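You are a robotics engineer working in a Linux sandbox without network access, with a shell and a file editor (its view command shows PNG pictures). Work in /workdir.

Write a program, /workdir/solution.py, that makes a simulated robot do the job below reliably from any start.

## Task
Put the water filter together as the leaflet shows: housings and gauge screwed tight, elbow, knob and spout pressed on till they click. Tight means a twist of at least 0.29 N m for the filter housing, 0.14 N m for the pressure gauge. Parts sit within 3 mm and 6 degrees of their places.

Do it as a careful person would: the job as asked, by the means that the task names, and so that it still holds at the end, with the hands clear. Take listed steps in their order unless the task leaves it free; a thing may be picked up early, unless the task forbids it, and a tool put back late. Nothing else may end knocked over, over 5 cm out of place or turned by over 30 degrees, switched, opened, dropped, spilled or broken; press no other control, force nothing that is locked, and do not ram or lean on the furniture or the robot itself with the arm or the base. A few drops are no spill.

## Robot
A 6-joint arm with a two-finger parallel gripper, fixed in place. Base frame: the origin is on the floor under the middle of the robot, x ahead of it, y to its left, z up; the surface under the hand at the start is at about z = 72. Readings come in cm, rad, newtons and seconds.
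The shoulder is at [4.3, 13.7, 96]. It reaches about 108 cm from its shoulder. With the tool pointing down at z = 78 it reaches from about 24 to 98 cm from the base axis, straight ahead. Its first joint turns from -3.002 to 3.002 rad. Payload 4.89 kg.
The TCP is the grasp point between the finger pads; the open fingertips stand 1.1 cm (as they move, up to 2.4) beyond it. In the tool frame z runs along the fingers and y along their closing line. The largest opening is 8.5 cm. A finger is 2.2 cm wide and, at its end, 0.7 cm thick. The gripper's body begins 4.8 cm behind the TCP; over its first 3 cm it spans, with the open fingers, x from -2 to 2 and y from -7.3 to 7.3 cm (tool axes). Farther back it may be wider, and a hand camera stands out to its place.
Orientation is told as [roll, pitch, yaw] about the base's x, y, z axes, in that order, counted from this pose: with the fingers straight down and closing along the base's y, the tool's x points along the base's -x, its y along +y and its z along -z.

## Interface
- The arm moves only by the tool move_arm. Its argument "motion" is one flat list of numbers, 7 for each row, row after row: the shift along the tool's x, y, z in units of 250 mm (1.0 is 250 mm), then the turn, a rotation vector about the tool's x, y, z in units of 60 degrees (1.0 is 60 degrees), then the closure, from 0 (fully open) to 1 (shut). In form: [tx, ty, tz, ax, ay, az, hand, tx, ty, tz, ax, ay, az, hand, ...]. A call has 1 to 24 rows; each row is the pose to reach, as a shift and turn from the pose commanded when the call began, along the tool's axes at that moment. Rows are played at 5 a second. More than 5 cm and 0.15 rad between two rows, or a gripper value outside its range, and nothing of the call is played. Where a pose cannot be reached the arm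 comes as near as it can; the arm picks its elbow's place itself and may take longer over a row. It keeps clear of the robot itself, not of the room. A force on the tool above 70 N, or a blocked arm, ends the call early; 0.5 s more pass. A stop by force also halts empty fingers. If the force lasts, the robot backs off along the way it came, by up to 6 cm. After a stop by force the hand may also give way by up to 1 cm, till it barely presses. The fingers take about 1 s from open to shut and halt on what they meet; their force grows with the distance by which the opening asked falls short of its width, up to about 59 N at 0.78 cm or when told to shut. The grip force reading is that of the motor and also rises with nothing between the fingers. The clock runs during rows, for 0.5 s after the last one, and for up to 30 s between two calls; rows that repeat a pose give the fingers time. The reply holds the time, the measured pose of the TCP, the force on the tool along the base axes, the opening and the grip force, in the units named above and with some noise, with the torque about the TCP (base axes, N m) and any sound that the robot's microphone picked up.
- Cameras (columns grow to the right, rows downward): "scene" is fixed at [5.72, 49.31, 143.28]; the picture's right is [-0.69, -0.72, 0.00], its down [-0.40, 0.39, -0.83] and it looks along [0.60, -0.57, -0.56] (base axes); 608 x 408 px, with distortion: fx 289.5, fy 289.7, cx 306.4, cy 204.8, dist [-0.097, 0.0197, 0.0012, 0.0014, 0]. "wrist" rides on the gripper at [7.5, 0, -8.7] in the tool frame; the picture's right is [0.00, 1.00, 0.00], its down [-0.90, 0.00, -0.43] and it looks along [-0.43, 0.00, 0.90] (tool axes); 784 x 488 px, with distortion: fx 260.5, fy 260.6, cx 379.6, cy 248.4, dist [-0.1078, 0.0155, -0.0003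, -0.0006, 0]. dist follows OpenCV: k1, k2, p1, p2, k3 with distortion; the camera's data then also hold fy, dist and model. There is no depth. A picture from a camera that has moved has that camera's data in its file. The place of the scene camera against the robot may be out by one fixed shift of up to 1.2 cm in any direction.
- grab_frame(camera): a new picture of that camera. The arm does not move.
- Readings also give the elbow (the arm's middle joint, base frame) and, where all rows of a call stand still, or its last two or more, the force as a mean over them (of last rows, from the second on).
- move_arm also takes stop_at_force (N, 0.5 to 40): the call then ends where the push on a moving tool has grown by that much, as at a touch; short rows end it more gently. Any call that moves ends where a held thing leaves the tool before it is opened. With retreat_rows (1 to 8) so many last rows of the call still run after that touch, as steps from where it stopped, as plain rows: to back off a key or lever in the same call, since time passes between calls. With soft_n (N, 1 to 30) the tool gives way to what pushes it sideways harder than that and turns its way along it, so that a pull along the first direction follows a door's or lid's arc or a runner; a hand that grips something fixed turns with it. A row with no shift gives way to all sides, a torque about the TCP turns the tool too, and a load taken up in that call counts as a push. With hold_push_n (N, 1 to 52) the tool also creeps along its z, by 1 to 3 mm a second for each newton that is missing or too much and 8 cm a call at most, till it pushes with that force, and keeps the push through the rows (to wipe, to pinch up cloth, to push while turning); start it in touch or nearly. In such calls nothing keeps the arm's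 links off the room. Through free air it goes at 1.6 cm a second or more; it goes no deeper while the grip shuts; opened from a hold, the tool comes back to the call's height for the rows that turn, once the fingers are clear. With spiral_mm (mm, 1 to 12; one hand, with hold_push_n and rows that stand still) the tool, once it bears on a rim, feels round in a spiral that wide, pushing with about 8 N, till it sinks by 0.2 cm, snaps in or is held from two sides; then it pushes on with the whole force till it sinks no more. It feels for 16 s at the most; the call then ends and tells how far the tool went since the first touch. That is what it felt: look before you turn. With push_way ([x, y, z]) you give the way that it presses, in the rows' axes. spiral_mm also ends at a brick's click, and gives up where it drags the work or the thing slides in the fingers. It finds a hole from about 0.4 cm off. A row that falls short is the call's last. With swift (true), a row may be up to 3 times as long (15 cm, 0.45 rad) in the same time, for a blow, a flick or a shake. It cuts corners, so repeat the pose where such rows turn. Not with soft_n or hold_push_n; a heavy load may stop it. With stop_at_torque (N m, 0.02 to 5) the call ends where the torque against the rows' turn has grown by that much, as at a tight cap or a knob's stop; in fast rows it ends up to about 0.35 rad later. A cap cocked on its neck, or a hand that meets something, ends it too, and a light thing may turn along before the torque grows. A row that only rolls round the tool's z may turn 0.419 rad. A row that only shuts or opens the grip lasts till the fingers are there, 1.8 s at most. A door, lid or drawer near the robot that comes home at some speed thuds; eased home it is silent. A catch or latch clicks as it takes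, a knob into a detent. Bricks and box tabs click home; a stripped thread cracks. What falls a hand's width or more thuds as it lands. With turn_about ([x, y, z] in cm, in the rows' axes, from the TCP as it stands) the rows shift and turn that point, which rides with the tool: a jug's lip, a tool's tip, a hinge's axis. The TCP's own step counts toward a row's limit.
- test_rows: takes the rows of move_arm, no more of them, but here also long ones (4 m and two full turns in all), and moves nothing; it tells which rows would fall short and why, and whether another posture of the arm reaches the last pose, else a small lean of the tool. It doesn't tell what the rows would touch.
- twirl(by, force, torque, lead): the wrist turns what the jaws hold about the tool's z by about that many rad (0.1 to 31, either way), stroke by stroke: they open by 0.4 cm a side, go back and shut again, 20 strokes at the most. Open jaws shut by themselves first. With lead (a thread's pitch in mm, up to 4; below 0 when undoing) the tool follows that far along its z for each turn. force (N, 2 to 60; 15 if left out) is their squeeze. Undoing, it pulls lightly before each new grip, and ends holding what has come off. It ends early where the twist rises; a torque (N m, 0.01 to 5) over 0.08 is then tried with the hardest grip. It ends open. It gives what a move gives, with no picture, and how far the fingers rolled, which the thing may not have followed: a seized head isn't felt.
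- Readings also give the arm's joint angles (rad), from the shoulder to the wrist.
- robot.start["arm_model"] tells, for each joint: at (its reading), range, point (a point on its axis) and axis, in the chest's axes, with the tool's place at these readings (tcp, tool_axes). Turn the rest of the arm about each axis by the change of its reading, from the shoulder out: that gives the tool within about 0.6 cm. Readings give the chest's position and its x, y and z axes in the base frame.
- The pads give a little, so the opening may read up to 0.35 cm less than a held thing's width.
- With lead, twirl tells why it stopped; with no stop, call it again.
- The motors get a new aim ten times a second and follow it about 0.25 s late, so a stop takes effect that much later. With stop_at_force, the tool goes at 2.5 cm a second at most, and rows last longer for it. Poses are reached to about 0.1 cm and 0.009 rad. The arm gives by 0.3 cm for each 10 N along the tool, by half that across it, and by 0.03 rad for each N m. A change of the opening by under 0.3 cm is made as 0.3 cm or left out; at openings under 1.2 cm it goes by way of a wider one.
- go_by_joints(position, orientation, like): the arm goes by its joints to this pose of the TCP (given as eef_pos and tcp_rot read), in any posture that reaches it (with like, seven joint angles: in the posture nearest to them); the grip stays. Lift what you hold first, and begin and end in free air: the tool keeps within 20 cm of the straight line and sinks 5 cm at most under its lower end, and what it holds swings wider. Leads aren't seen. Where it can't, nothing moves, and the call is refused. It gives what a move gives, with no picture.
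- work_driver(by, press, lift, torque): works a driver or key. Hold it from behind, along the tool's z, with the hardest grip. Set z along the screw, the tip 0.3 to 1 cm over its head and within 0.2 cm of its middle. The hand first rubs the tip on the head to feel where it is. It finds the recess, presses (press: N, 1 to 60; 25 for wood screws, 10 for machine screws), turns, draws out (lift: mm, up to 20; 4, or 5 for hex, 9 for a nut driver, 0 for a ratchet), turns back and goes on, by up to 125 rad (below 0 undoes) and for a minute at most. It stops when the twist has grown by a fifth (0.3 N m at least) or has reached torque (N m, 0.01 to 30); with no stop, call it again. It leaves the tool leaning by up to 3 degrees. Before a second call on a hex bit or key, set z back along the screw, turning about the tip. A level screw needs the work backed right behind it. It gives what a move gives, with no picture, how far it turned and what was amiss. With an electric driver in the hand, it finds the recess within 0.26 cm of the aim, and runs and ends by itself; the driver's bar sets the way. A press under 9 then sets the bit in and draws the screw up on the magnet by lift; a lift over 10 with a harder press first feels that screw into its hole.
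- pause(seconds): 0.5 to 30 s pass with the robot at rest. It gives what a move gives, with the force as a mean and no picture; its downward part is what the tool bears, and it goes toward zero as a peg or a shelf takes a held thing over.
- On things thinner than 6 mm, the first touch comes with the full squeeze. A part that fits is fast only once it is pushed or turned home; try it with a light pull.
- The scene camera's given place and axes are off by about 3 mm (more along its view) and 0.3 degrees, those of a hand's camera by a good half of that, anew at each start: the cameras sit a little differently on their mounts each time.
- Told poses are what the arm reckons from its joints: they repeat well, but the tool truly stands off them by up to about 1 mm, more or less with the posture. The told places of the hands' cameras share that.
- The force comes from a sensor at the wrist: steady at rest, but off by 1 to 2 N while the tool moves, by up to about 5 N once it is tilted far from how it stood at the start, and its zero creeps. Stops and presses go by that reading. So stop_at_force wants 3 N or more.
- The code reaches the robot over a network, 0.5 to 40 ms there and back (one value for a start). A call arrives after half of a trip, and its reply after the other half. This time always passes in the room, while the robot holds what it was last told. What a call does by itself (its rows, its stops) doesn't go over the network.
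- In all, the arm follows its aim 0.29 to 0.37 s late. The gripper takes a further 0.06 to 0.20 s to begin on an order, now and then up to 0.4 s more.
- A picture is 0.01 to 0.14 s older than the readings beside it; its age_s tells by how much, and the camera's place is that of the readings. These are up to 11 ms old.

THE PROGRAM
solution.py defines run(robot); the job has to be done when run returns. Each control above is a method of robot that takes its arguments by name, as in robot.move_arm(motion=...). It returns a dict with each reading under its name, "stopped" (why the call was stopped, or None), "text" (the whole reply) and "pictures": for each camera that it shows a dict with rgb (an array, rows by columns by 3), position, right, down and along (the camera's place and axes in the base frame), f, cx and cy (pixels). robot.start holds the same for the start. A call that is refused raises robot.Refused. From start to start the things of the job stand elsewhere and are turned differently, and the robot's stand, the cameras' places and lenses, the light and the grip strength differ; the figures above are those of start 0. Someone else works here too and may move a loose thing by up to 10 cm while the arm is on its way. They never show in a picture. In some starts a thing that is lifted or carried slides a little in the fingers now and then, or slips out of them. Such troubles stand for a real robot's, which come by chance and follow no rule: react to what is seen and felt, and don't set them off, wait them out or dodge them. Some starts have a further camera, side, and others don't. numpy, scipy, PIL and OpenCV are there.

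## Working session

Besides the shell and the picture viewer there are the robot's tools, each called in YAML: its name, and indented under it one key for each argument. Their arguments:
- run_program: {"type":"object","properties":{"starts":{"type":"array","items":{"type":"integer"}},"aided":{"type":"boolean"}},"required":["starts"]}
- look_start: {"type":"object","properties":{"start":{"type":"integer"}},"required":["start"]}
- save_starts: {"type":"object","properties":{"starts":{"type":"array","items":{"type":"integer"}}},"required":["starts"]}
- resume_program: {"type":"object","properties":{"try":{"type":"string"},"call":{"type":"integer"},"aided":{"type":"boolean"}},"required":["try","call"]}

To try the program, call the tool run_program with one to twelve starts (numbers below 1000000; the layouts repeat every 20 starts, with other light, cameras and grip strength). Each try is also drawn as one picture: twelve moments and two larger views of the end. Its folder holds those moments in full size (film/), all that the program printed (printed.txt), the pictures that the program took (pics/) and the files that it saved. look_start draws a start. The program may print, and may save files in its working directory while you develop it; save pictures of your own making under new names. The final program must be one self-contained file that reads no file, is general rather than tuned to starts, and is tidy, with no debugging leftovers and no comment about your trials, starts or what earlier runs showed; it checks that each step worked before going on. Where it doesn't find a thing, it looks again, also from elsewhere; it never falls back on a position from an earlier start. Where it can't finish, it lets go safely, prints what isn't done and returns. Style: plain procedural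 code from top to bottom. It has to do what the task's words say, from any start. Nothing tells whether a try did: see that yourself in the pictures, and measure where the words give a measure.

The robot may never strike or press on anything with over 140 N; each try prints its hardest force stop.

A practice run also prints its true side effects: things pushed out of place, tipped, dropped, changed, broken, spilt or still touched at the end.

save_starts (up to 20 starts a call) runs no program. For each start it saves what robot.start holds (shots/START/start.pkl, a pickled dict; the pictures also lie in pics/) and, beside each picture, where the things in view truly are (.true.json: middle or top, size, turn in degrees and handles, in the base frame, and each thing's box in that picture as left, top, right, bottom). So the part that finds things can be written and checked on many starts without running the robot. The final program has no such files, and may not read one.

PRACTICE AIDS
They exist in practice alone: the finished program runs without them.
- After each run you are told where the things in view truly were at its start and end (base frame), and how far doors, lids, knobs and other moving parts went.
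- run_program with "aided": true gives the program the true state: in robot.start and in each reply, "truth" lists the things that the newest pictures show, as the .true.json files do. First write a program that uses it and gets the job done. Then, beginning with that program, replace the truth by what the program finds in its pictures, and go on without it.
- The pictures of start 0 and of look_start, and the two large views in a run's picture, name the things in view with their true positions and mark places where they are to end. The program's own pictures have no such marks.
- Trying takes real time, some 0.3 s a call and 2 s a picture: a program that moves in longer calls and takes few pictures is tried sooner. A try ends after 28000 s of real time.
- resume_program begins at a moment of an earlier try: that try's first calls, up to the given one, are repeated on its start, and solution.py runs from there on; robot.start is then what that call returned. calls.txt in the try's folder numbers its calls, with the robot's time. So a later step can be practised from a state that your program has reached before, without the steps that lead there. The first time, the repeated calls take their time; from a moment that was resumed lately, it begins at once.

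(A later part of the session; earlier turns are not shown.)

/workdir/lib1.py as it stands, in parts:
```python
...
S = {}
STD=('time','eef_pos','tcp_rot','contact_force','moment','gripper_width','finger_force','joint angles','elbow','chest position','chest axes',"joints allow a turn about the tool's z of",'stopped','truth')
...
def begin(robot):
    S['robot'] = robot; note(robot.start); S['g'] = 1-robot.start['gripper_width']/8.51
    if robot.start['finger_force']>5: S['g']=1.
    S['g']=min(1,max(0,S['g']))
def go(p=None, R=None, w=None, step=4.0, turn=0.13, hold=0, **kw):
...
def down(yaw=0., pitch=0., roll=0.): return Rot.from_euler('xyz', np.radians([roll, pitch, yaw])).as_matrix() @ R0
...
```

View /workdir/v/a.png

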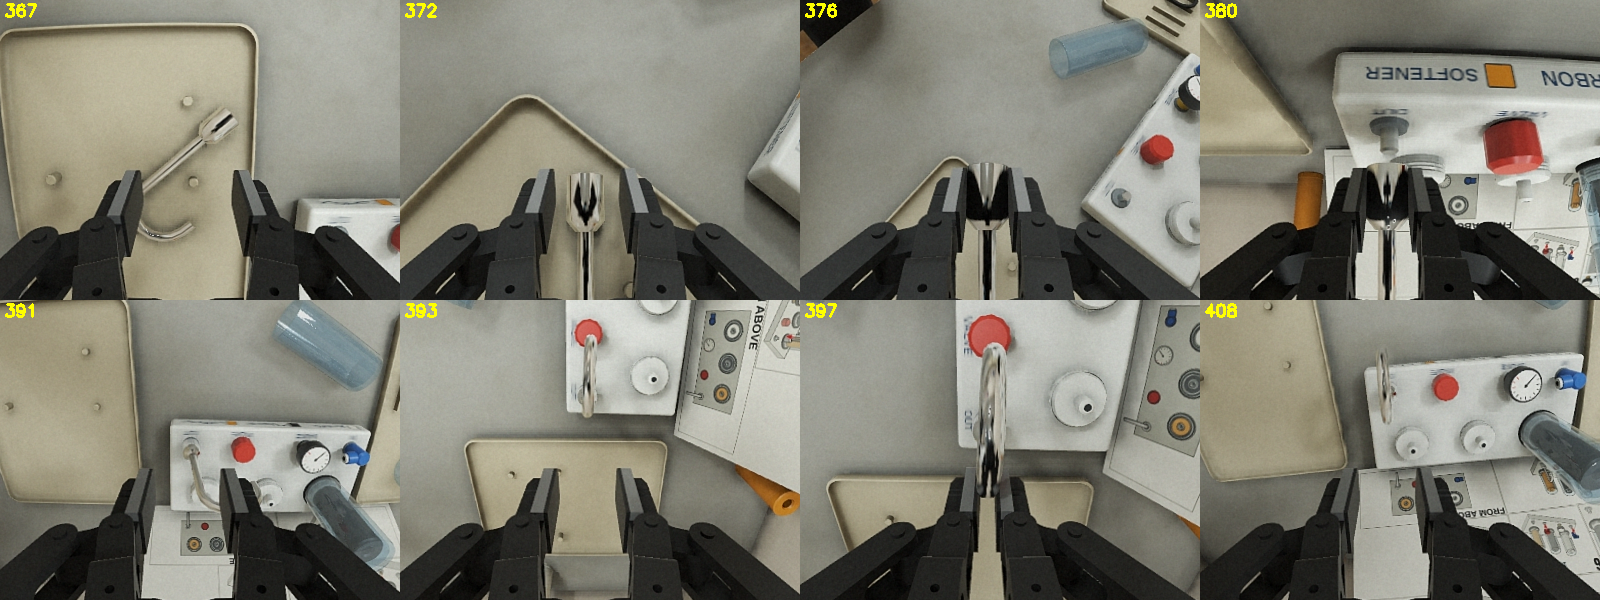

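```bash
cd /workdir
cat lib1.py > solution.py; cat >> solution.py <<'EOF'
def turn(a,dz=0,**kw): return go(S['cp']+Z*dz,R=Rot.from_euler('z',-a).as_matrix()@S['cR'],**kw)
def tq(name):
    T={t['name']:t for t in S['r']['truth']}
    r=S['r']; print('%.2f h%.0f%s|'%(r['moment'][2],T[name]['yaw'], [k+str(r[k]) for k in r if k not in STD+('text','pictures','mean force')] or ''),end=' ')
def B(x,y,z): return np.array([71.80+x+.012*y,9.42+y-.012*x,z])
def run(robot):
    begin(robot)
    p=B(-4.5,4.4,80.75); go(p+Z*12,down(),w=4.8); go(p)
    for k in range(10):
        go(w=4.6); go(p,down(16)); print('\ntare',S['r']['moment'][2],end=' '); go(w=0)
        for i in range(6):
            turn(.09); tq('pressure gauge')
EOF
```

```text
(no output)
```

resume_program:
  try: "runs/009_start2"
  call: 284
  aided: true

```text
start 2: the program ran to its end; ended at 642 s after 92 calls; force stops 0; side effects: filter gauge is still touched; picture: runs/013_start2/film.png
truly, at the start (base frame, cm): filter base middle [71.8, 9.4, 75.4], turned -90.0 degrees; housing seal middle [59.0, 43.9, 73.6], turned -88.0 degrees; sediment cartridge middle [58.2, -37.4, 77.2], turned 45.0 degrees; housing seal middle [59.3, 36.8, 73.6], turned -88.0 degrees; carbon cartridge middle [74.6, -27.3, 77.8], turned -170.0 degrees; housing seal middle [59.5, 29.7, 73.6], turned -88.0 degrees; softener cartridge middle [92.5, -13.9, 77.2], turned -165.0 degrees; filter housing middle [74.7, 37.7, 75.4], turned -119.0 degrees; filter housing middle [67.3, 37.1, 79.0], turned -88.0 degrees; filter housing middle [54.3, 14.9, 74.8], turned 152.0 degrees; inlet elbow middle [82.7, -31.4, 72.9], turned 92.0 degrees; pressure gauge middle [55.7, -0.6, 73.7], turned -73.0 degrees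; valve knob middle [70.7, -14.1, 73.7], turned -156.0 degrees; swan spout middle [62.7, -15.0, 73.4], turned -38.0 degrees; draining tray middle [63.7, -20.6, 72.9], turned -90.0 degrees; leaflet middle [89.2, 12.4, 85.3], turned -90.0 degrees
truly, at the end (base frame, cm): filter base middle [71.7, 9.4, 75.4], turned -91.0 degrees; housing seal middle [59.0, 43.9, 73.6], turned -88.0 degrees; sediment cartridge middle [58.2, -37.4, 77.2], turned 45.0 degrees; housing seal middle [59.3, 36.8, 73.6], turned -88.0 degrees; carbon cartridge middle [74.6, 18.2, 82.3], turned -170.0 degrees; housing seal middle [74.7, 18.1, 75.7], turned -90.0 degrees; filter housing middle [73.0, 38.2, 75.4], turned 166.0 degrees; filter housing middle [74.7, 18.1, 82.4], turned -95.0 degrees; filter housing middle [54.3, 14.9, 74.8], turned 152.0 degrees; inlet elbow middle [82.7, -31.4, 72.9], turned 92.0 degrees; pressure gauge middle [67.4, 13.9, 77.5], turned -88.0 degrees; valve knob middle [67.1, 5.1, 76.9], turned -156.0 degrees; swan spout middle [62.7, -15.0, 73.4], turned -38.0 degrees; leaflet middle [89.2, 12.4, 85.3], turned -90.0 degrees; draining tray middle [63.8, 37.0, 72.7], turned -88.0 degrees; draining tray middle [63.7, -20.6, 72.9], turned -90.0 degrees

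tare 0.04 1.21 h-88| 1.70 h-88| 1.09 h-88| 0.86 h-88| 1.03 h-88| 1.56 h-88| 
tare 0.02 1.15 h-88| 1.66 h-88| 1.03 h-88| 0.78 h-88| 0.97 h-88| 1.53 h-88| 
tare 0.02 1.24 h-88| 1.70 h-88| 1.08 h-88| 0.84 h-88| 1.02 h-88| 1.55 h-88| 
tare 0.02 1.23 h-88| 1.70 h-88| 1.09 h-88| 0.82 h-88| 1.02 h-88| 1.59 h-88| 
tare 0.05 1.20 h-88| 1.72 h-88| 1.08 h-88| 0.84 h-88| 1.03 h-88| 1.59 h-88| 
tare 0.02 1.20 h-88| 1.66 h-88| 1.09 h-88| 0.82 h-88| 0.99 h-88| 1.60 h-88| 
tare 0.03 1.19 h-88| 1.71 h-88| 1.07 h-88| 0.84 h-88| 1.01 h-88| 1.58 h-88| 
tare 0.03 1.15 h-88| 1.64 h-88| 1.07 h-88| 0.80 h-88| 0.98 h-88| 1.51 h-88| 
tare 0.0 1.23 h-88| 1.69 h-88| 1.06 h-88| 0.84 h-88| 1.02 h-88| 1.59 h-88| 
tare 0.01 1.16 h-88| 1.62 h-88| 1.03 h-88| 0.81 h-88| 0.98 h-88| 1.52 h-88|
```

```bash
cd /workdir; ls; cat lib1.py; cat cam.py
```

```text
all_truth.txt
base_geo.py
cam.py
fit0.py
lib0.py
lib1.py
mount2.npy
pics
runs
sheet.py
shots
solution.py
start0
t1.py
v
import numpy as np, cv2
from scipy.spatial.transform import Rotation as Rot
R0 = np.diag([-1., 1., -1.]); Z=np.array([0,0,1.])
S = {}
STD=('time','eef_pos','tcp_rot','contact_force','moment','gripper_width','finger_force','joint angles','elbow','chest position','chest axes',"joints allow a turn about the tool's z of",'stopped','truth')
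def show(t,r=None):
    r=r or S['r']
    f=lambda v:','.join('%g'%x for x in v)
    print(t, f(r['eef_pos']), 'r',f(r['tcp_rot']), 'F',f(r['contact_force']), 'M',f(r['moment']), 'w',r['gripper_width'], r['finger_force'], (r['stopped'] or '').split(';')[0][:150].replace('the force on the tool changed by as much as was asked','F'), [l[:150] for l in r['text'].split('\n') if l.split(':')[0] not in STD+('mean force','stops so far') and not l.startswith('stopped')] or '')
def rot_of(rpy): return Rot.from_euler('xyz', rpy).as_matrix() @ R0
def note(r):
    S['r'] = r; S['p'] = np.array(r['eef_pos'], float); S['R'] = rot_of(r['tcp_rot']); S['cp'],S['cR']=S['p'],S['R']; return r
def begin(robot):
    S['robot'] = robot; note(robot.start); S['g'] = 1-robot.start['gripper_width']/8.51
    if robot.start['finger_force']>5: S['g']=1.
    S['g']=min(1,max(0,S['g']))
def go(p=None, R=None, w=None, step=4.0, turn=0.13, hold=0, **kw):
    R = S['cR'] if R is None else R
    p = S['cp'] if p is None else np.array(p,float)
    if w is not None: S['g'] = 1-w/8.5
    for _ in range(8):
        cp,cR=S['cp'],S['cR']
        d = cR.T @ (p - cp)
        v = Rot.from_matrix(cR.T @ R).as_rotvec()
        n = max(1, int(np.ceil(max(np.linalg.norm(d) / step, np.linalg.norm(v) / turn))))
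        rows = []
        for i in list(range(1, n + 1)) + [n]*hold:
            rows += list(d * i / n / 25) + list(v * i / n / (np.pi / 3)) + [S['g']]
        r = note(S['robot'].move_arm(motion=[float(x) for x in rows[:24*7]], **kw))
        if r['stopped'] and not kw: show('!!STOP')
        if r['stopped'] or 'hold_push_n' in kw or 'soft_n' in kw: break
        k=min(n,24)/n
        S['cp'],S['cR']=cp+cR@d*k,cR@Rot.from_rotvec(v*k).as_matrix()
        if n <= 24: break
    return r
def up(h,**kw): return go(S['cp']+Z*h,**kw)
def down(yaw=0., pitch=0., roll=0.): return Rot.from_euler('xyz', np.radians([roll, pitch, yaw])).as_matrix() @ R0
def pic(cam='wrist'):
    r = S['robot'].grab_frame(camera=cam)
    return r['pictures'][cam]
def truth(name,near=None,fresh=False):
    r=S['robot'].grab_frame(camera='scene') if fresh else S['r']
    T=[t for t in r['truth'] if name in t['name']]
    if near is not None: T.sort(key=lambda t:np.linalg.norm(np.array(t['centre'][:2])-near[:2]))
    if T: print('   TRUE',T[0]['name'],T[0]['centre'],T[0]['yaw'],T[0]['tilt'],T[0]['foot_top_z'])
    return T[0] if T else None
def B(x,y,z): return np.array([71.86+x+.006*y,9.444+y-.006*x,z])
import json, cv2, numpy as np
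def load(f):
    d=json.load(open(f.replace('.png','.json')))
    for k in('position','right','down','along','dist'): d[k]=np.array(d[k],float)
    d['rgb']=cv2.imread(f)[:,:,::-1].copy(); return d
def proj(c,P):
    Q=(np.atleast_2d(P)-c['position'])@np.array([c['right'],c['down'],c['along']]).T
    x,y=Q[:,0]/Q[:,2],Q[:,1]/Q[:,2]; k1,k2,p1,p2,k3=c['dist']; r=x*x+y*y; s=1+k1*r+k2*r*r+k3*r**3
    return np.stack([c['f']*(x*s+2*p1*x*y+p2*(r+2*x*x))+c['cx'],c['fy']*(y*s+p1*(r+2*y*y)+2*p2*x*y)+c['cy']],1)
def ray(c,uv):
    K=np.array([[c['f'],0,c['cx']],[0,c['fy'],c['cy']],[0,0,1]])
    n=cv2.undistortPointsIter(np.array(uv,float).reshape(-1,1,2),K,c['dist'],None,None,(3,50,1e-9)).reshape(-1,2)
    return np.c_[n,np.ones(len(n))]@np.array([c['right'],c['down'],c['along']])
def onz(c,uv,z):
    d=ray(c,uv); return c['position']+d*((z-c['position'][2])/d[:,2])[:,None]
def ortho(c,o,a,b,w,h,s):
    # plane view centred on o, picture right=a, up=b, s px per cm
    U,V=np.meshgrid((np.arange(int(w*s))-w*s/2+.5)/s,-(np.arange(int(h*s))-h*s/2+.5)/s)
    P=np.array(o)+U.reshape(-1,1)*np.array(a)+V.reshape(-1,1)*np.array(b)
    m=proj(c,P).astype(np.float32).reshape(U.shape+(2,))
    return cv2.remap(c['rgb'],m,None,cv2.INTER_CUBIC)
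def grid(im,s,step=1):
    im=im.copy(); h,w=im.shape[:2]
    for i in np.arange(-40,40,step):
        for j in np.arange(-40,40,step):
            cv2.circle(im,(int(w/2+i*s),int(h/2+j*s)),2 if (i==0 or j==0) else 1,(0,255,0) if (i%5==0 and j%5==0) else (255,0,0),-1)
    return im
def save(f,im): cv2.imwrite(f,np.ascontiguousarray(im[:,:,::-1]))
```

```bash
cd /workdir; cat all_truth.txt | head -150; cat fit0.py; cat base_geo.py; cat sheet.py
```

```text
== 0 [52.58, 19.32, 106.91] [0.0, 0.0, 0.0] [-0.01, -0.01, 96.0] []
  carbon cartridge    [72.8, -20.7, 77.8] [3.9, 3.9, 10.5] -150.0 0 72.6 
  filter base         [81.6, 14.9, 75.4] [28.0, 14.0, 6.8] -91.0 0 72.0 
  filter housing      [56.4, 21.3, 74.8] [5.6, 5.6, 12.9] -161.0 90 72.0 
  filter housing      [76.4, 42.9, 79.0] [5.6, 5.6, 12.9] -87.0 0 72.6 
  filter housing      [77.6, 50.5, 75.4] [5.6, 5.6, 12.9] -108.0 90 72.6 
  housing seal        [68.0, 49.6, 73.6] [5.8, 5.8, 0.5] -87.0 0 73.4 
  housing seal        [68.4, 42.5, 73.6] [5.8, 5.8, 0.5] -87.0 0 73.4 
  housing seal        [68.7, 35.4, 73.6] [5.8, 5.8, 0.5] -87.0 0 73.4 
  inlet elbow         [67.2, 12.4, 72.9] [3.3, 2.0, 3.2] 160.0 90 71.8 
  pressure gauge      [87.6, -20.6, 73.6] [4.0, 4.0, 3.4] 65.0 60 70.7 
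  sediment cartridge  [78.5, -8.3, 77.8] [3.9, 3.9, 10.5] -18.0 0 72.6 
  softener cartridge  [67.9, 21.3, 77.2] [3.9, 3.9, 10.5] 59.0 0 72.0 
  swan spout          [78.8, -30.9, 72.8] [2.2, 7.1, 13.8] 174.0 93 71.3 
  valve knob          [67.4, -7.6, 73.7] [3.0, 3.0, 2.2] -1.0 0 72.6 
== 1 [33.1, 35.24, 97.68] [0.0, 0.0, -0.002] [-0.01, -0.01, 96.0] []
  carbon cartridge    [87.4, -32.5, 77.2] [3.9, 3.9, 10.5] 150.0 0 72.0 
  filter base         [86.3, 11.8, 75.4] [28.0, 14.0, 6.8] -88.0 0 72.0 
  filter housing      [56.1, 22.2, 74.8] [5.6, 5.6, 12.9] 90.0 90 72.0 
  filter housing      [82.2, 42.4, 79.0] [5.6, 5.6, 12.9] -90.0 0 72.6 
  filter housing      [89.8, 42.8, 75.4] [5.6, 5.6, 12.9] 84.0 90 72.6 
  housing seal        [74.2, 35.3, 73.6] [5.8, 5.8, 0.5] -90.0 0 73.4 
  housing seal        [74.2, 42.4, 73.6] [5.8, 5.8, 0.5] -90.0 0 73.4 
  housing seal        [74.2, 49.5, 73.6] [5.8, 5.8, 0.5] -90.0 0 73.4 
  inlet elbow         [74.3, 19.9, 72.9] [3.3, 2.0, 3.2] -14.0 90 71.8 
  pressure gauge      [80.9, -8.4, 74.3] [4.0, 4.0, 3.4] 38.0 0 72.6 
  sediment cartridge  [85.1, -21.9, 77.8] [3.9, 3.9, 10.5] 136.0 0 72.6 
  softener cartridge  [70.5, 13.2, 77.2] [3.9, 3.9, 10.5] -7.0 0 72.0 
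  swan spout          [94.9, -18.7, 73.4] [2.2, 7.1, 13.8] -132.0 83 70.8 
  valve knob          [76.1, -20.7, 73.7] [3.0, 3.0, 2.2] -112.0 0 72.6 
== 2 [56.55, -5.42, 101.5] [0.0, 0.0, 0.0] [-0.0, -0.0, 96.0] []
  carbon cartridge    [74.6, -27.3, 77.8] [3.9, 3.9, 10.5] -170.0 0 72.6 
  draining tray       [63.7, -20.6, 72.9] [23.0, 30.0, 1.9] -90.0 0 72.0 
  filter base         [71.8, 9.4, 75.4] [28.0, 14.0, 6.8] -90.0 0 72.0 
  filter housing      [54.3, 14.9, 74.8] [5.6, 5.6, 12.9] 152.0 90 72.0 
  filter housing      [67.3, 37.1, 79.0] [5.6, 5.6, 12.9] -88.0 0 72.6 
  filter housing      [74.7, 37.7, 75.4] [5.6, 5.6, 12.9] -119.0 90 72.6 
  housing seal        [59.0, 43.9, 73.6] [5.8, 5.8, 0.5] -88.0 0 73.4 
  housing seal        [59.3, 36.8, 73.6] [5.8, 5.8, 0.5] -88.0 0 73.4 
  housing seal        [59.5, 29.7, 73.6] [5.8, 5.8, 0.5] -88.0 0 73.4 
  inlet elbow         [82.7, -31.4, 72.9] [3.3, 2.0, 3.2] 92.0 90 71.8 
  leaflet             [89.2, 12.4, 85.3] [42.0, 19.3, 26.5] -90.0 0 72.0 
  pressure gauge      [55.7, -0.6, 73.7] [4.0, 4.0, 3.4] -73.0 0 72.0 
  sediment cartridge  [58.2, -37.4, 77.2] [3.9, 3.9, 10.5] 45.0 0 72.0 
  softener cartridge  [92.5, -13.9, 77.2] [3.9, 3.9, 10.5] -165.0 0 72.0 
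  swan spout          [62.7, -15.0, 73.4] [2.2, 7.1, 13.8] -38.0 93 71.9 
  valve knob          [70.7, -14.1, 73.7] [3.0, 3.0, 2.2] -156.0 0 72.6 
== 3 [58.8, 5.75, 106.1] [0.002, 0.0, 0.0] [0.0, 0.0, 96.01] []
  carbon cartridge    [72.9, -45.3, 77.2] [3.9, 3.9, 10.5] -85.0 0 72.0 
  draining tray       [62.5, 27.6, 72.7] [23.0, 30.0, 1.5] -86.0 0 72.0 
  filter base         [72.2, -1.6, 75.4] [28.0, 14.0, 6.8] -90.0 0 72.0 
  filter housing      [66.0, 27.8, 79.0] [5.6, 5.6, 12.9] -86.0 0 72.6 
  filter housing      [68.4, 33.1, 75.4] [5.6, 5.6, 12.9] -95.0 90 71.8 
  filter housing      [70.5, 20.6, 79.0] [5.6, 5.6, 12.9] -86.0 0 72.6 
  housing seal        [57.6, 34.4, 73.6] [5.8, 5.8, 0.5] -86.0 0 73.4 
  housing seal        [58.0, 27.3, 73.6] [5.8, 5.8, 0.5] -86.0 0 73.4 
  housing seal        [58.5, 20.1, 73.6] [5.8, 5.8, 0.5] -86.0 0 73.4 
  leaflet             [89.8, 6.3, 85.3] [42.0, 19.3, 26.5] -90.0 0 72.0 
  pressure gauge      [43.4, 4.2, 73.7] [4.0, 4.0, 3.4] -73.0 0 72.0 
  sediment cartridge  [68.5, -30.5, 77.8] [3.9, 3.9, 10.5] 91.0 0 72.6 
  softener cartridge  [59.2, -3.2, 77.2] [3.9, 3.9, 10.5] 165.0 0 72.0 
  swan spout          [63.5, -46.0, 73.6] [2.2, 7.1, 13.8] 60.0 95 70.8 
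  valve knob          [68.8, -22.1, 73.7] [3.0, 3.0, 2.2] -9.0 0 72.6 
== 4 [60.88, -19.82, 100.85] [0.0, 0.0, 0.0] [-0.01, 0.02, 96.0] []
  carbon cartridge    [82.2, -44.3, 77.8] [3.9, 3.9, 10.5] 165.0 0 72.6 
  draining tray       [78.7, -35.6, 72.9] [23.0, 30.0, 1.9] -90.0 0 72.0 
  filter base         [86.0, -6.5, 75.4] [28.0, 14.0, 6.8] -95.0 0 72.0 
  filter housing      [65.7, -6.3, 74.8] [5.6, 5.6, 12.9] 141.0 90 71.6 
  filter housing      [80.9, 22.9, 79.0] [5.6, 5.6, 12.9] -90.0 0 72.6 
  filter housing      [84.9, 30.4, 79.0] [5.6, 5.6, 12.9] -90.0 0 72.6 
  housing seal        [72.9, 22.8, 73.6] [5.8, 5.8, 0.5] -90.0 0 73.4 
  housing seal        [72.9, 30.0, 73.6] [5.8, 5.8, 0.5] -90.0 0 73.4 
  housing seal        [73.0, 15.7, 73.6] [5.8, 5.8, 0.5] -90.0 0 73.4 
  inlet elbow         [98.3, -31.3, 72.9] [3.3, 2.0, 3.2] -15.0 90 71.8 
  pressure gauge      [71.7, -52.8, 73.7] [4.0, 4.0, 3.4] 25.0 0 72.0 
  sediment cartridge  [95.7, -42.2, 77.2] [3.9, 3.9, 10.5] 158.0 0 72.0 
  softener cartridge  [83.7, -33.9, 77.8] [3.9, 3.9, 10.5] 18.0 0 72.6 
  swan spout          [84.2, -50.2, 72.8] [2.2, 7.1, 13.8] -3.0 93 71.3 
  valve knob          [78.0, -25.9, 73.7] [3.0, 3.0, 2.2] 145.0 0 72.6 
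== 5 [54.89, 11.38, 101.53] [0.0, 0.0, 0.0] [0.01, 0.0, 95.99] []
  carbon cartridge    [88.1, -17.4, 77.2] [3.9, 3.9, 10.5] -152.0 0 72.0 
  draining tray       [67.3, 38.6, 72.7] [23.0, 30.0, 1.5] -92.0 0 72.0 
  draining tray       [68.0, -19.0, 72.9] [23.0, 30.0, 1.9] -89.0 0 72.0 
  filter base         [77.2, 8.4, 75.4] [28.0, 14.0, 6.8] -90.0 0 72.0 
  filter housing      [57.9, 14.2, 74.8] [5.6, 5.6, 12.9] 147.0 90 71.3 
  filter housing      [70.8, 38.5, 79.0] [5.6, 5.6, 12.9] -92.0 0 72.6 
  filter housing      [73.0, 46.4, 75.4] [5.6, 5.6, 12.9] -138.0 90 72.6 
  housing seal        [62.5, 31.7, 73.6] [5.8, 5.8, 0.5] -92.0 0 73.4 
  housing seal        [62.8, 38.8, 73.6] [5.8, 5.8, 0.5] -92.0 0 73.4 
  housing seal        [63.1, 45.9, 73.6] [5.8, 5.8, 0.5] -92.0 0 73.4 
  inlet elbow         [72.9, -33.6, 73.5] [3.3, 2.0, 3.2] 72.0 72 71.1 
  pressure gauge      [64.3, -35.8, 73.7] [4.0, 4.0, 3.4] -130.0 0 72.0 
  sediment cartridge  [62.9, 1.5, 77.2] [3.9, 3.9, 10.5] 178.0 0 72.0 
  softener cartridge  [71.2, -14.3, 77.8] [3.9, 3.9, 10.5] -54.0 0 72.6 
  swan spout          [77.5, -36.0, 72.9] [2.2, 7.1, 13.8] 163.0 94 71.3 
  valve knob          [75.4, -22.0, 73.7] [3.0, 3.0, 2.2] -124.0 0 72.6 
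== 6 [33.62, -34.3, 98.18] [0.0, 0.002, 0.002] [0.01, -0.0, 95.99] []
  carbon cartridge    [61.9, -31.2, 77.8] [3.9, 3.9, 10.5] 88.0 0 72.6 
  draining tray       [58.7, -35.6, 72.9] [23.0, 30.0, 1.9] -90.0 0 72.0 
  filter base         [67.2, -6.6, 75.4] [28.0, 14.0, 6.8] -90.0 0 72.0 
  filter housing      [50.1, 5.7, 74.8] [5.6, 5.6, 12.9] 127.0 90 71.1 
  filter housing      [60.1, 23.6, 79.0] [5.6, 5.6, 12.9] -87.0 0 72.6 
  filter housing      [64.5, 16.3, 79.0] [5.6, 5.6, 12.9] -87.0 0 72.6 
  housing seal        [51.7, 30.2, 73.6] [5.8, 5.8, 0.5] -87.0 0 73.4 
  housing seal        [52.1, 23.1, 73.6] [5.8, 5.8, 0.5] -87.0 0 73.4 
  housing seal        [52.5, 16.0, 73.6] [5.8, 5.8, 0.5] -87.0 0 73.4 
  inlet elbow         [68.0, -28.8, 73.5] [3.3, 2.0, 3.2] 71.0 90 72.4 
  pressure gauge      [54.4, -54.1, 73.7] [4.0, 4.0, 3.4] -9.0 0 72.0 
  sediment cartridge  [55.0, -12.1, 77.2] [3.9, 3.9, 10.5] 180.0 0 72.0 
  softener cartridge  [53.0, -5.8, 77.2] [3.9, 3.9, 10.5] -150.0 0 72.0 
  swan spout          [74.6, -42.3, 73.8] [2.2, 7.1, 13.8] -179.0 83 71.7 
  valve knob          [63.5, -39.6, 73.7] [3.0, 3.0, 2.2] -16.0 0 72.6 
== 7 [56.01, -1.18, 104.5] [0.0, 0.0, 0.0] [-0.0, 0.0, 96.0] []
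  carbon cartridge    [93.3, -26.0, 77.2] [3.9, 3.9, 10.5] -170.0 0 72.0 
  filter base         [87.2, -1.6, 75.4] [28.0, 14.0, 6.8] -90.0 0 72.0 
  filter housing      [67.8, 28.7, 75.4] [5.6, 5.6, 12.9] 22.0 90 72.6 
  filter housing      [74.1, 9.8, 75.1] [5.6, 5.6, 12.9] -155.0 93 71.9 
  filter housing      [82.2, 27.4, 79.0] [5.6, 5.6, 12.9] -90.0 0 72.6 
  housing seal        [74.2, 20.3, 73.6] [5.8, 5.8, 0.5] -90.0 0 73.4 
  housing seal        [74.2, 27.4, 73.6] [5.8, 5.8, 0.5] -90.0 0 73.4 
  housing seal        [74.2, 34.5, 73.6] [5.8, 5.8, 0.5] -90.0 0 73.4 
  inlet elbow         [62.8, 4.0, 72.9] [3.3, 2.0, 3.2] -121.0 90 71.8 
  pressure gauge      [73.4, -2.7, 73.7] [4.0, 4.0, 3.4] -89.0 0 72.0 
  sediment cartridge  [85.1, -39.8, 77.8] [3.9, 3.9, 10.5] -106.0 0 72.6 
  softener cartridge  [76.9, -36.4, 77.8] [3.9, 3.9, 10.5] -55.0 0 72.6 
  swan spout          [85.8, -46.9, 72.8] [2.2, 7.1, 13.8] -37.0 93 71.3 
  valve knob          [70.4, -50.0, 73.1] [3.0, 3.0, 2.2] 77.0 0 72.0 
== 8 [62.72, 10.64, 102.71] [0.0, 0.0, 0.0] [0.0, -0.01, 96.01] []
  carbon cartridge    [81.2, -21.1, 77.8] [3.9, 3.9, 10.5] -39.0 0 72.6 
  draining tray       [72.7, -17.3, 72.9] [23.0, 30.0, 1.9] -94.0 0 72.0 
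  filter base         [81.4, 14.2, 75.4] [28.0, 14.0, 6.8] -89.0 0 72.0 
  filter housing      [53.5, 22.7, 74.8] [5.6, 5.6, 12.9] 75.0 90 72.0 
  filter housing      [75.9, 42.5, 79.0] [5.6, 5.6, 12.9] -95.0 0 72.6 
  filter housing      [80.5, 49.6, 79.0] [5.6, 5.6, 12.9] -95.0 0 72.6 
  housing seal        [67.3, 36.0, 73.6] [5.8, 5.8, 0.5] -95.0 0 73.4 
  housing seal        [67.9, 43.1, 73.6] [5.8, 5.8, 0.5] -95.0 0 73.4 
  housing seal        [68.5, 50.2, 73.6] [5.8, 5.8, 0.5] -95.0 0 73.4 
  inlet elbow         [99.2, -7.7, 72.9] [3.3, 2.0, 3.2] 27.0 90 71.8 
  leaflet             [99.8, 18.1, 85.3] [42.0, 19.3, 26.5] -90.0 0 72.0 
  pressure gauge      [75.1, -7.2, 74.3] [4.0, 4.0, 3.4] -113.0 0 72.6 
  sediment cartridge  [69.0, 8.1, 77.2] [3.9, 3.9, 10.5] -180.0 0 72.0 
  softener cartridge  [61.2, 13.9, 77.2] [3.9, 3.9, 10.5] -96.0 0 72.0 
  swan spout          [78.5, -30.5, 73.4] [2.2, 7.1, 13.8] 144.0 84 70.9 
  valve knob          [95.3, -14.2, 73.1] [3.0, 3.0, 2.2] -60.0 0 72.0 
== 9 [54.16, -29.25, 102.6] [0.0, 0.0, 0.0] [-0.01, -0.0, 95.98] []
  carbon cartridge    [67.5, -29.7, 77.8] [3.9, 3.9, 10.5] 145.0 0 72.6 
  draining tray       [61.5, -20.9, 72.9] [23.0, 30.0, 1.9] -94.0 0 72.0 
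  filter base         [71.0, 8.0, 75.4] [28.0, 14.0, 6.8] -86.0 0 72.0 
  filter housing      [53.3, 16.8, 74.8] [5.6, 5.6, 12.9] 141.0 90 71.3 
  filter housing      [64.7, 38.4, 79.0] [5.6, 5.6, 12.9] -92.0 0 72.6 
from cam import *
from scipy.optimize import least_squares
from scipy.spatial.transform import Rotation as Rot
from scipy.ndimage import map_coordinates, gaussian_filter1d
Z=np.array([0,0,1.])
def unit(v): return v/np.linalg.norm(v,axis=-1,keepdims=True)
def basis(a):
    e=unit(np.cross(a,[1,0,0] if abs(a[0])<.8 else [0,1,0])); return e,np.cross(a,e)
def adjusted(c,m):
    A=np.array([c['right'],c['down'],c['along']]); d=dict(c)
    d['position']=c['position']+m[:3]@A
    d['right'],d['down'],d['along']=Rot.from_rotvec(np.array(m[3:6])).as_matrix().T@A
    return d
def edge_offsets(F,uv,n,rng,sig=0.8):
    t=np.arange(-rng-2,rng+2.01,.25)
    P=uv[:,None]+t[None,:,None]*n[:,None]
    pr=map_coordinates(F,[P[...,1],P[...,0]],order=1,mode='nearest')
    g=-gaussian_filter1d(pr,sig*4,axis=1,order=1,mode='nearest')*4
    g[:,:8]=-1e9; g[:,-8:]=-1e9
    i=g.argmax(1); k=np.arange(len(i))
    a,b,c=g[k,i-1],g[k,i],g[k,i+1]
    ok=(a>-1e8)&(c>-1e8)
    return t[i]+np.where(ok,.125*(a-c)/np.minimum(a-2*b+c,-1e-9),0), np.where(ok,b,0)
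from fit0 import *
import glob
fs=sorted(glob.glob('runs/003_start2/pics/*wrist.png'))[1:8]+sorted(glob.glob('runs/002_start2/pics/*wrist.png'))[1:7]
cs=[load(f) for f in fs]
Fs=[-cv2.cvtColor(c['rgb'],cv2.COLOR_RGB2GRAY).astype(float) for c in cs]
names='x y yaw un vn zs rh u1 u2 vp zb zf rf'.split()
g0=np.array([71.8,9.4,0,8.8,2.8,78.8,.35,11.2,4.4,-4.6,75,75.3,1.05])
ph=np.linspace(0,2*np.pi,24,endpoint=False); N=np.c_[np.cos(ph),np.sin(ph),0*ph]
def pts(g,top):
    x,y,yaw,un,vn,zs,rh,u1,u2,vp,zb,zf,rf=g
    R=Rot.from_euler('z',yaw).as_matrix(); o=np.array([x,y,0]); out=[]
    for u in(-un,0,un): out.append(o+R@[vn,u,zs]+rh*N)
    for u in(-u1,-u2,u2,u1): out.append(o+R@[vp,u,0]+rf*N)
    P=np.vstack(out); P[72:,2]=np.where(top[72:],zf,zb); return P
NN=np.tile(N,(7,1))
x=np.r_[g0,np.zeros(6)]
for rng in (5,4,3,2,1.5,1.5):
    obs=[]
    for c,F in zip(cs,Fs):
        c2=adjusted(c,x[13:]); P=pts(x[:13],np.ones(168,bool)); top=((c2['position']-P)*NN).sum(1)<0
        P=pts(x[:13],top); uv=proj(c2,P); T=unit(proj(c2,P+.01*np.cross(Z,NN))-uv); n=np.c_[T[:,1],-T[:,0]]
        n*=np.sign(((proj(c2,P+.01*NN)-uv)*n).sum(1))[:,None]
        o,s=edge_offsets(F,uv,n,rng); ok=(s>8)&(uv[:,0]>5)&(uv[:,0]<779)&(uv[:,1]>5)&(uv[:,1]<400)
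        obs.append((c,top,uv+o[:,None]*n,n,ok))
    def res(x):
        return np.concatenate([(((proj(adjusted(c,x[13:]),pts(x[:13],top))-e)*n).sum(1))[ok] for c,top,e,n,ok in obs]+[[(x[9]+4.6+x[4]-2.8)*100]])
    r=least_squares(res,x,loss='cauchy',f_scale=.3,x_scale='jac'); x=r.x
    print(rng,len(r.fun),np.median(abs(r.fun)).round(3))
print(dict(zip(names,x[:13].round(3).tolist())),x[13:16].round(3),np.degrees(x[16:]).round(3))
np.save('mount2.npy',x[13:])
for c,top,e,n,ok in obs:
    d=(((proj(adjusted(c,x[13:]),pts(x[:13],top))-e)*n).sum(1))[ok]; nn=n[ok]; k=abs(d)<.7
    print(ok.sum(),np.linalg.lstsq(nn[k],d[k],rcond=None)[0].round(2),np.median(abs(d)).round(2))
import cv2,glob,numpy as np,sys
# usage: sheet.py [run-prefix|-] first last [crop]
a=sys.argv[1:]
d=sorted(glob.glob('runs/'+(a[0] if a and a[0]!='-' else '')+'*'))[-1]
fs=sorted(glob.glob(d+'/pics/*wrist.png'))
fs=fs[int(a[1]):int(a[2])] if len(a)>2 else fs[1:]
crop=a[3] if len(a)>3 else 'c'
ims=[]
for f in fs:
    im=cv2.imread(f)
    im=im[100:400,190:590].copy() if crop=='c' else cv2.resize(im,(523,325),interpolation=cv2.INTER_AREA)
    cv2.putText(im,f.split('/')[-1][:-10],(4,16),0,.55,(0,255,255),2); ims.append(im)
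n=4 if crop=='c' else 3
ims+=[ims[0]*0]*(-len(ims)%n)
cv2.imwrite('v/a.png',np.vstack([np.hstack(ims[i:i+n]) for i in range(0,len(ims),n)])); print(d,len(fs))
```

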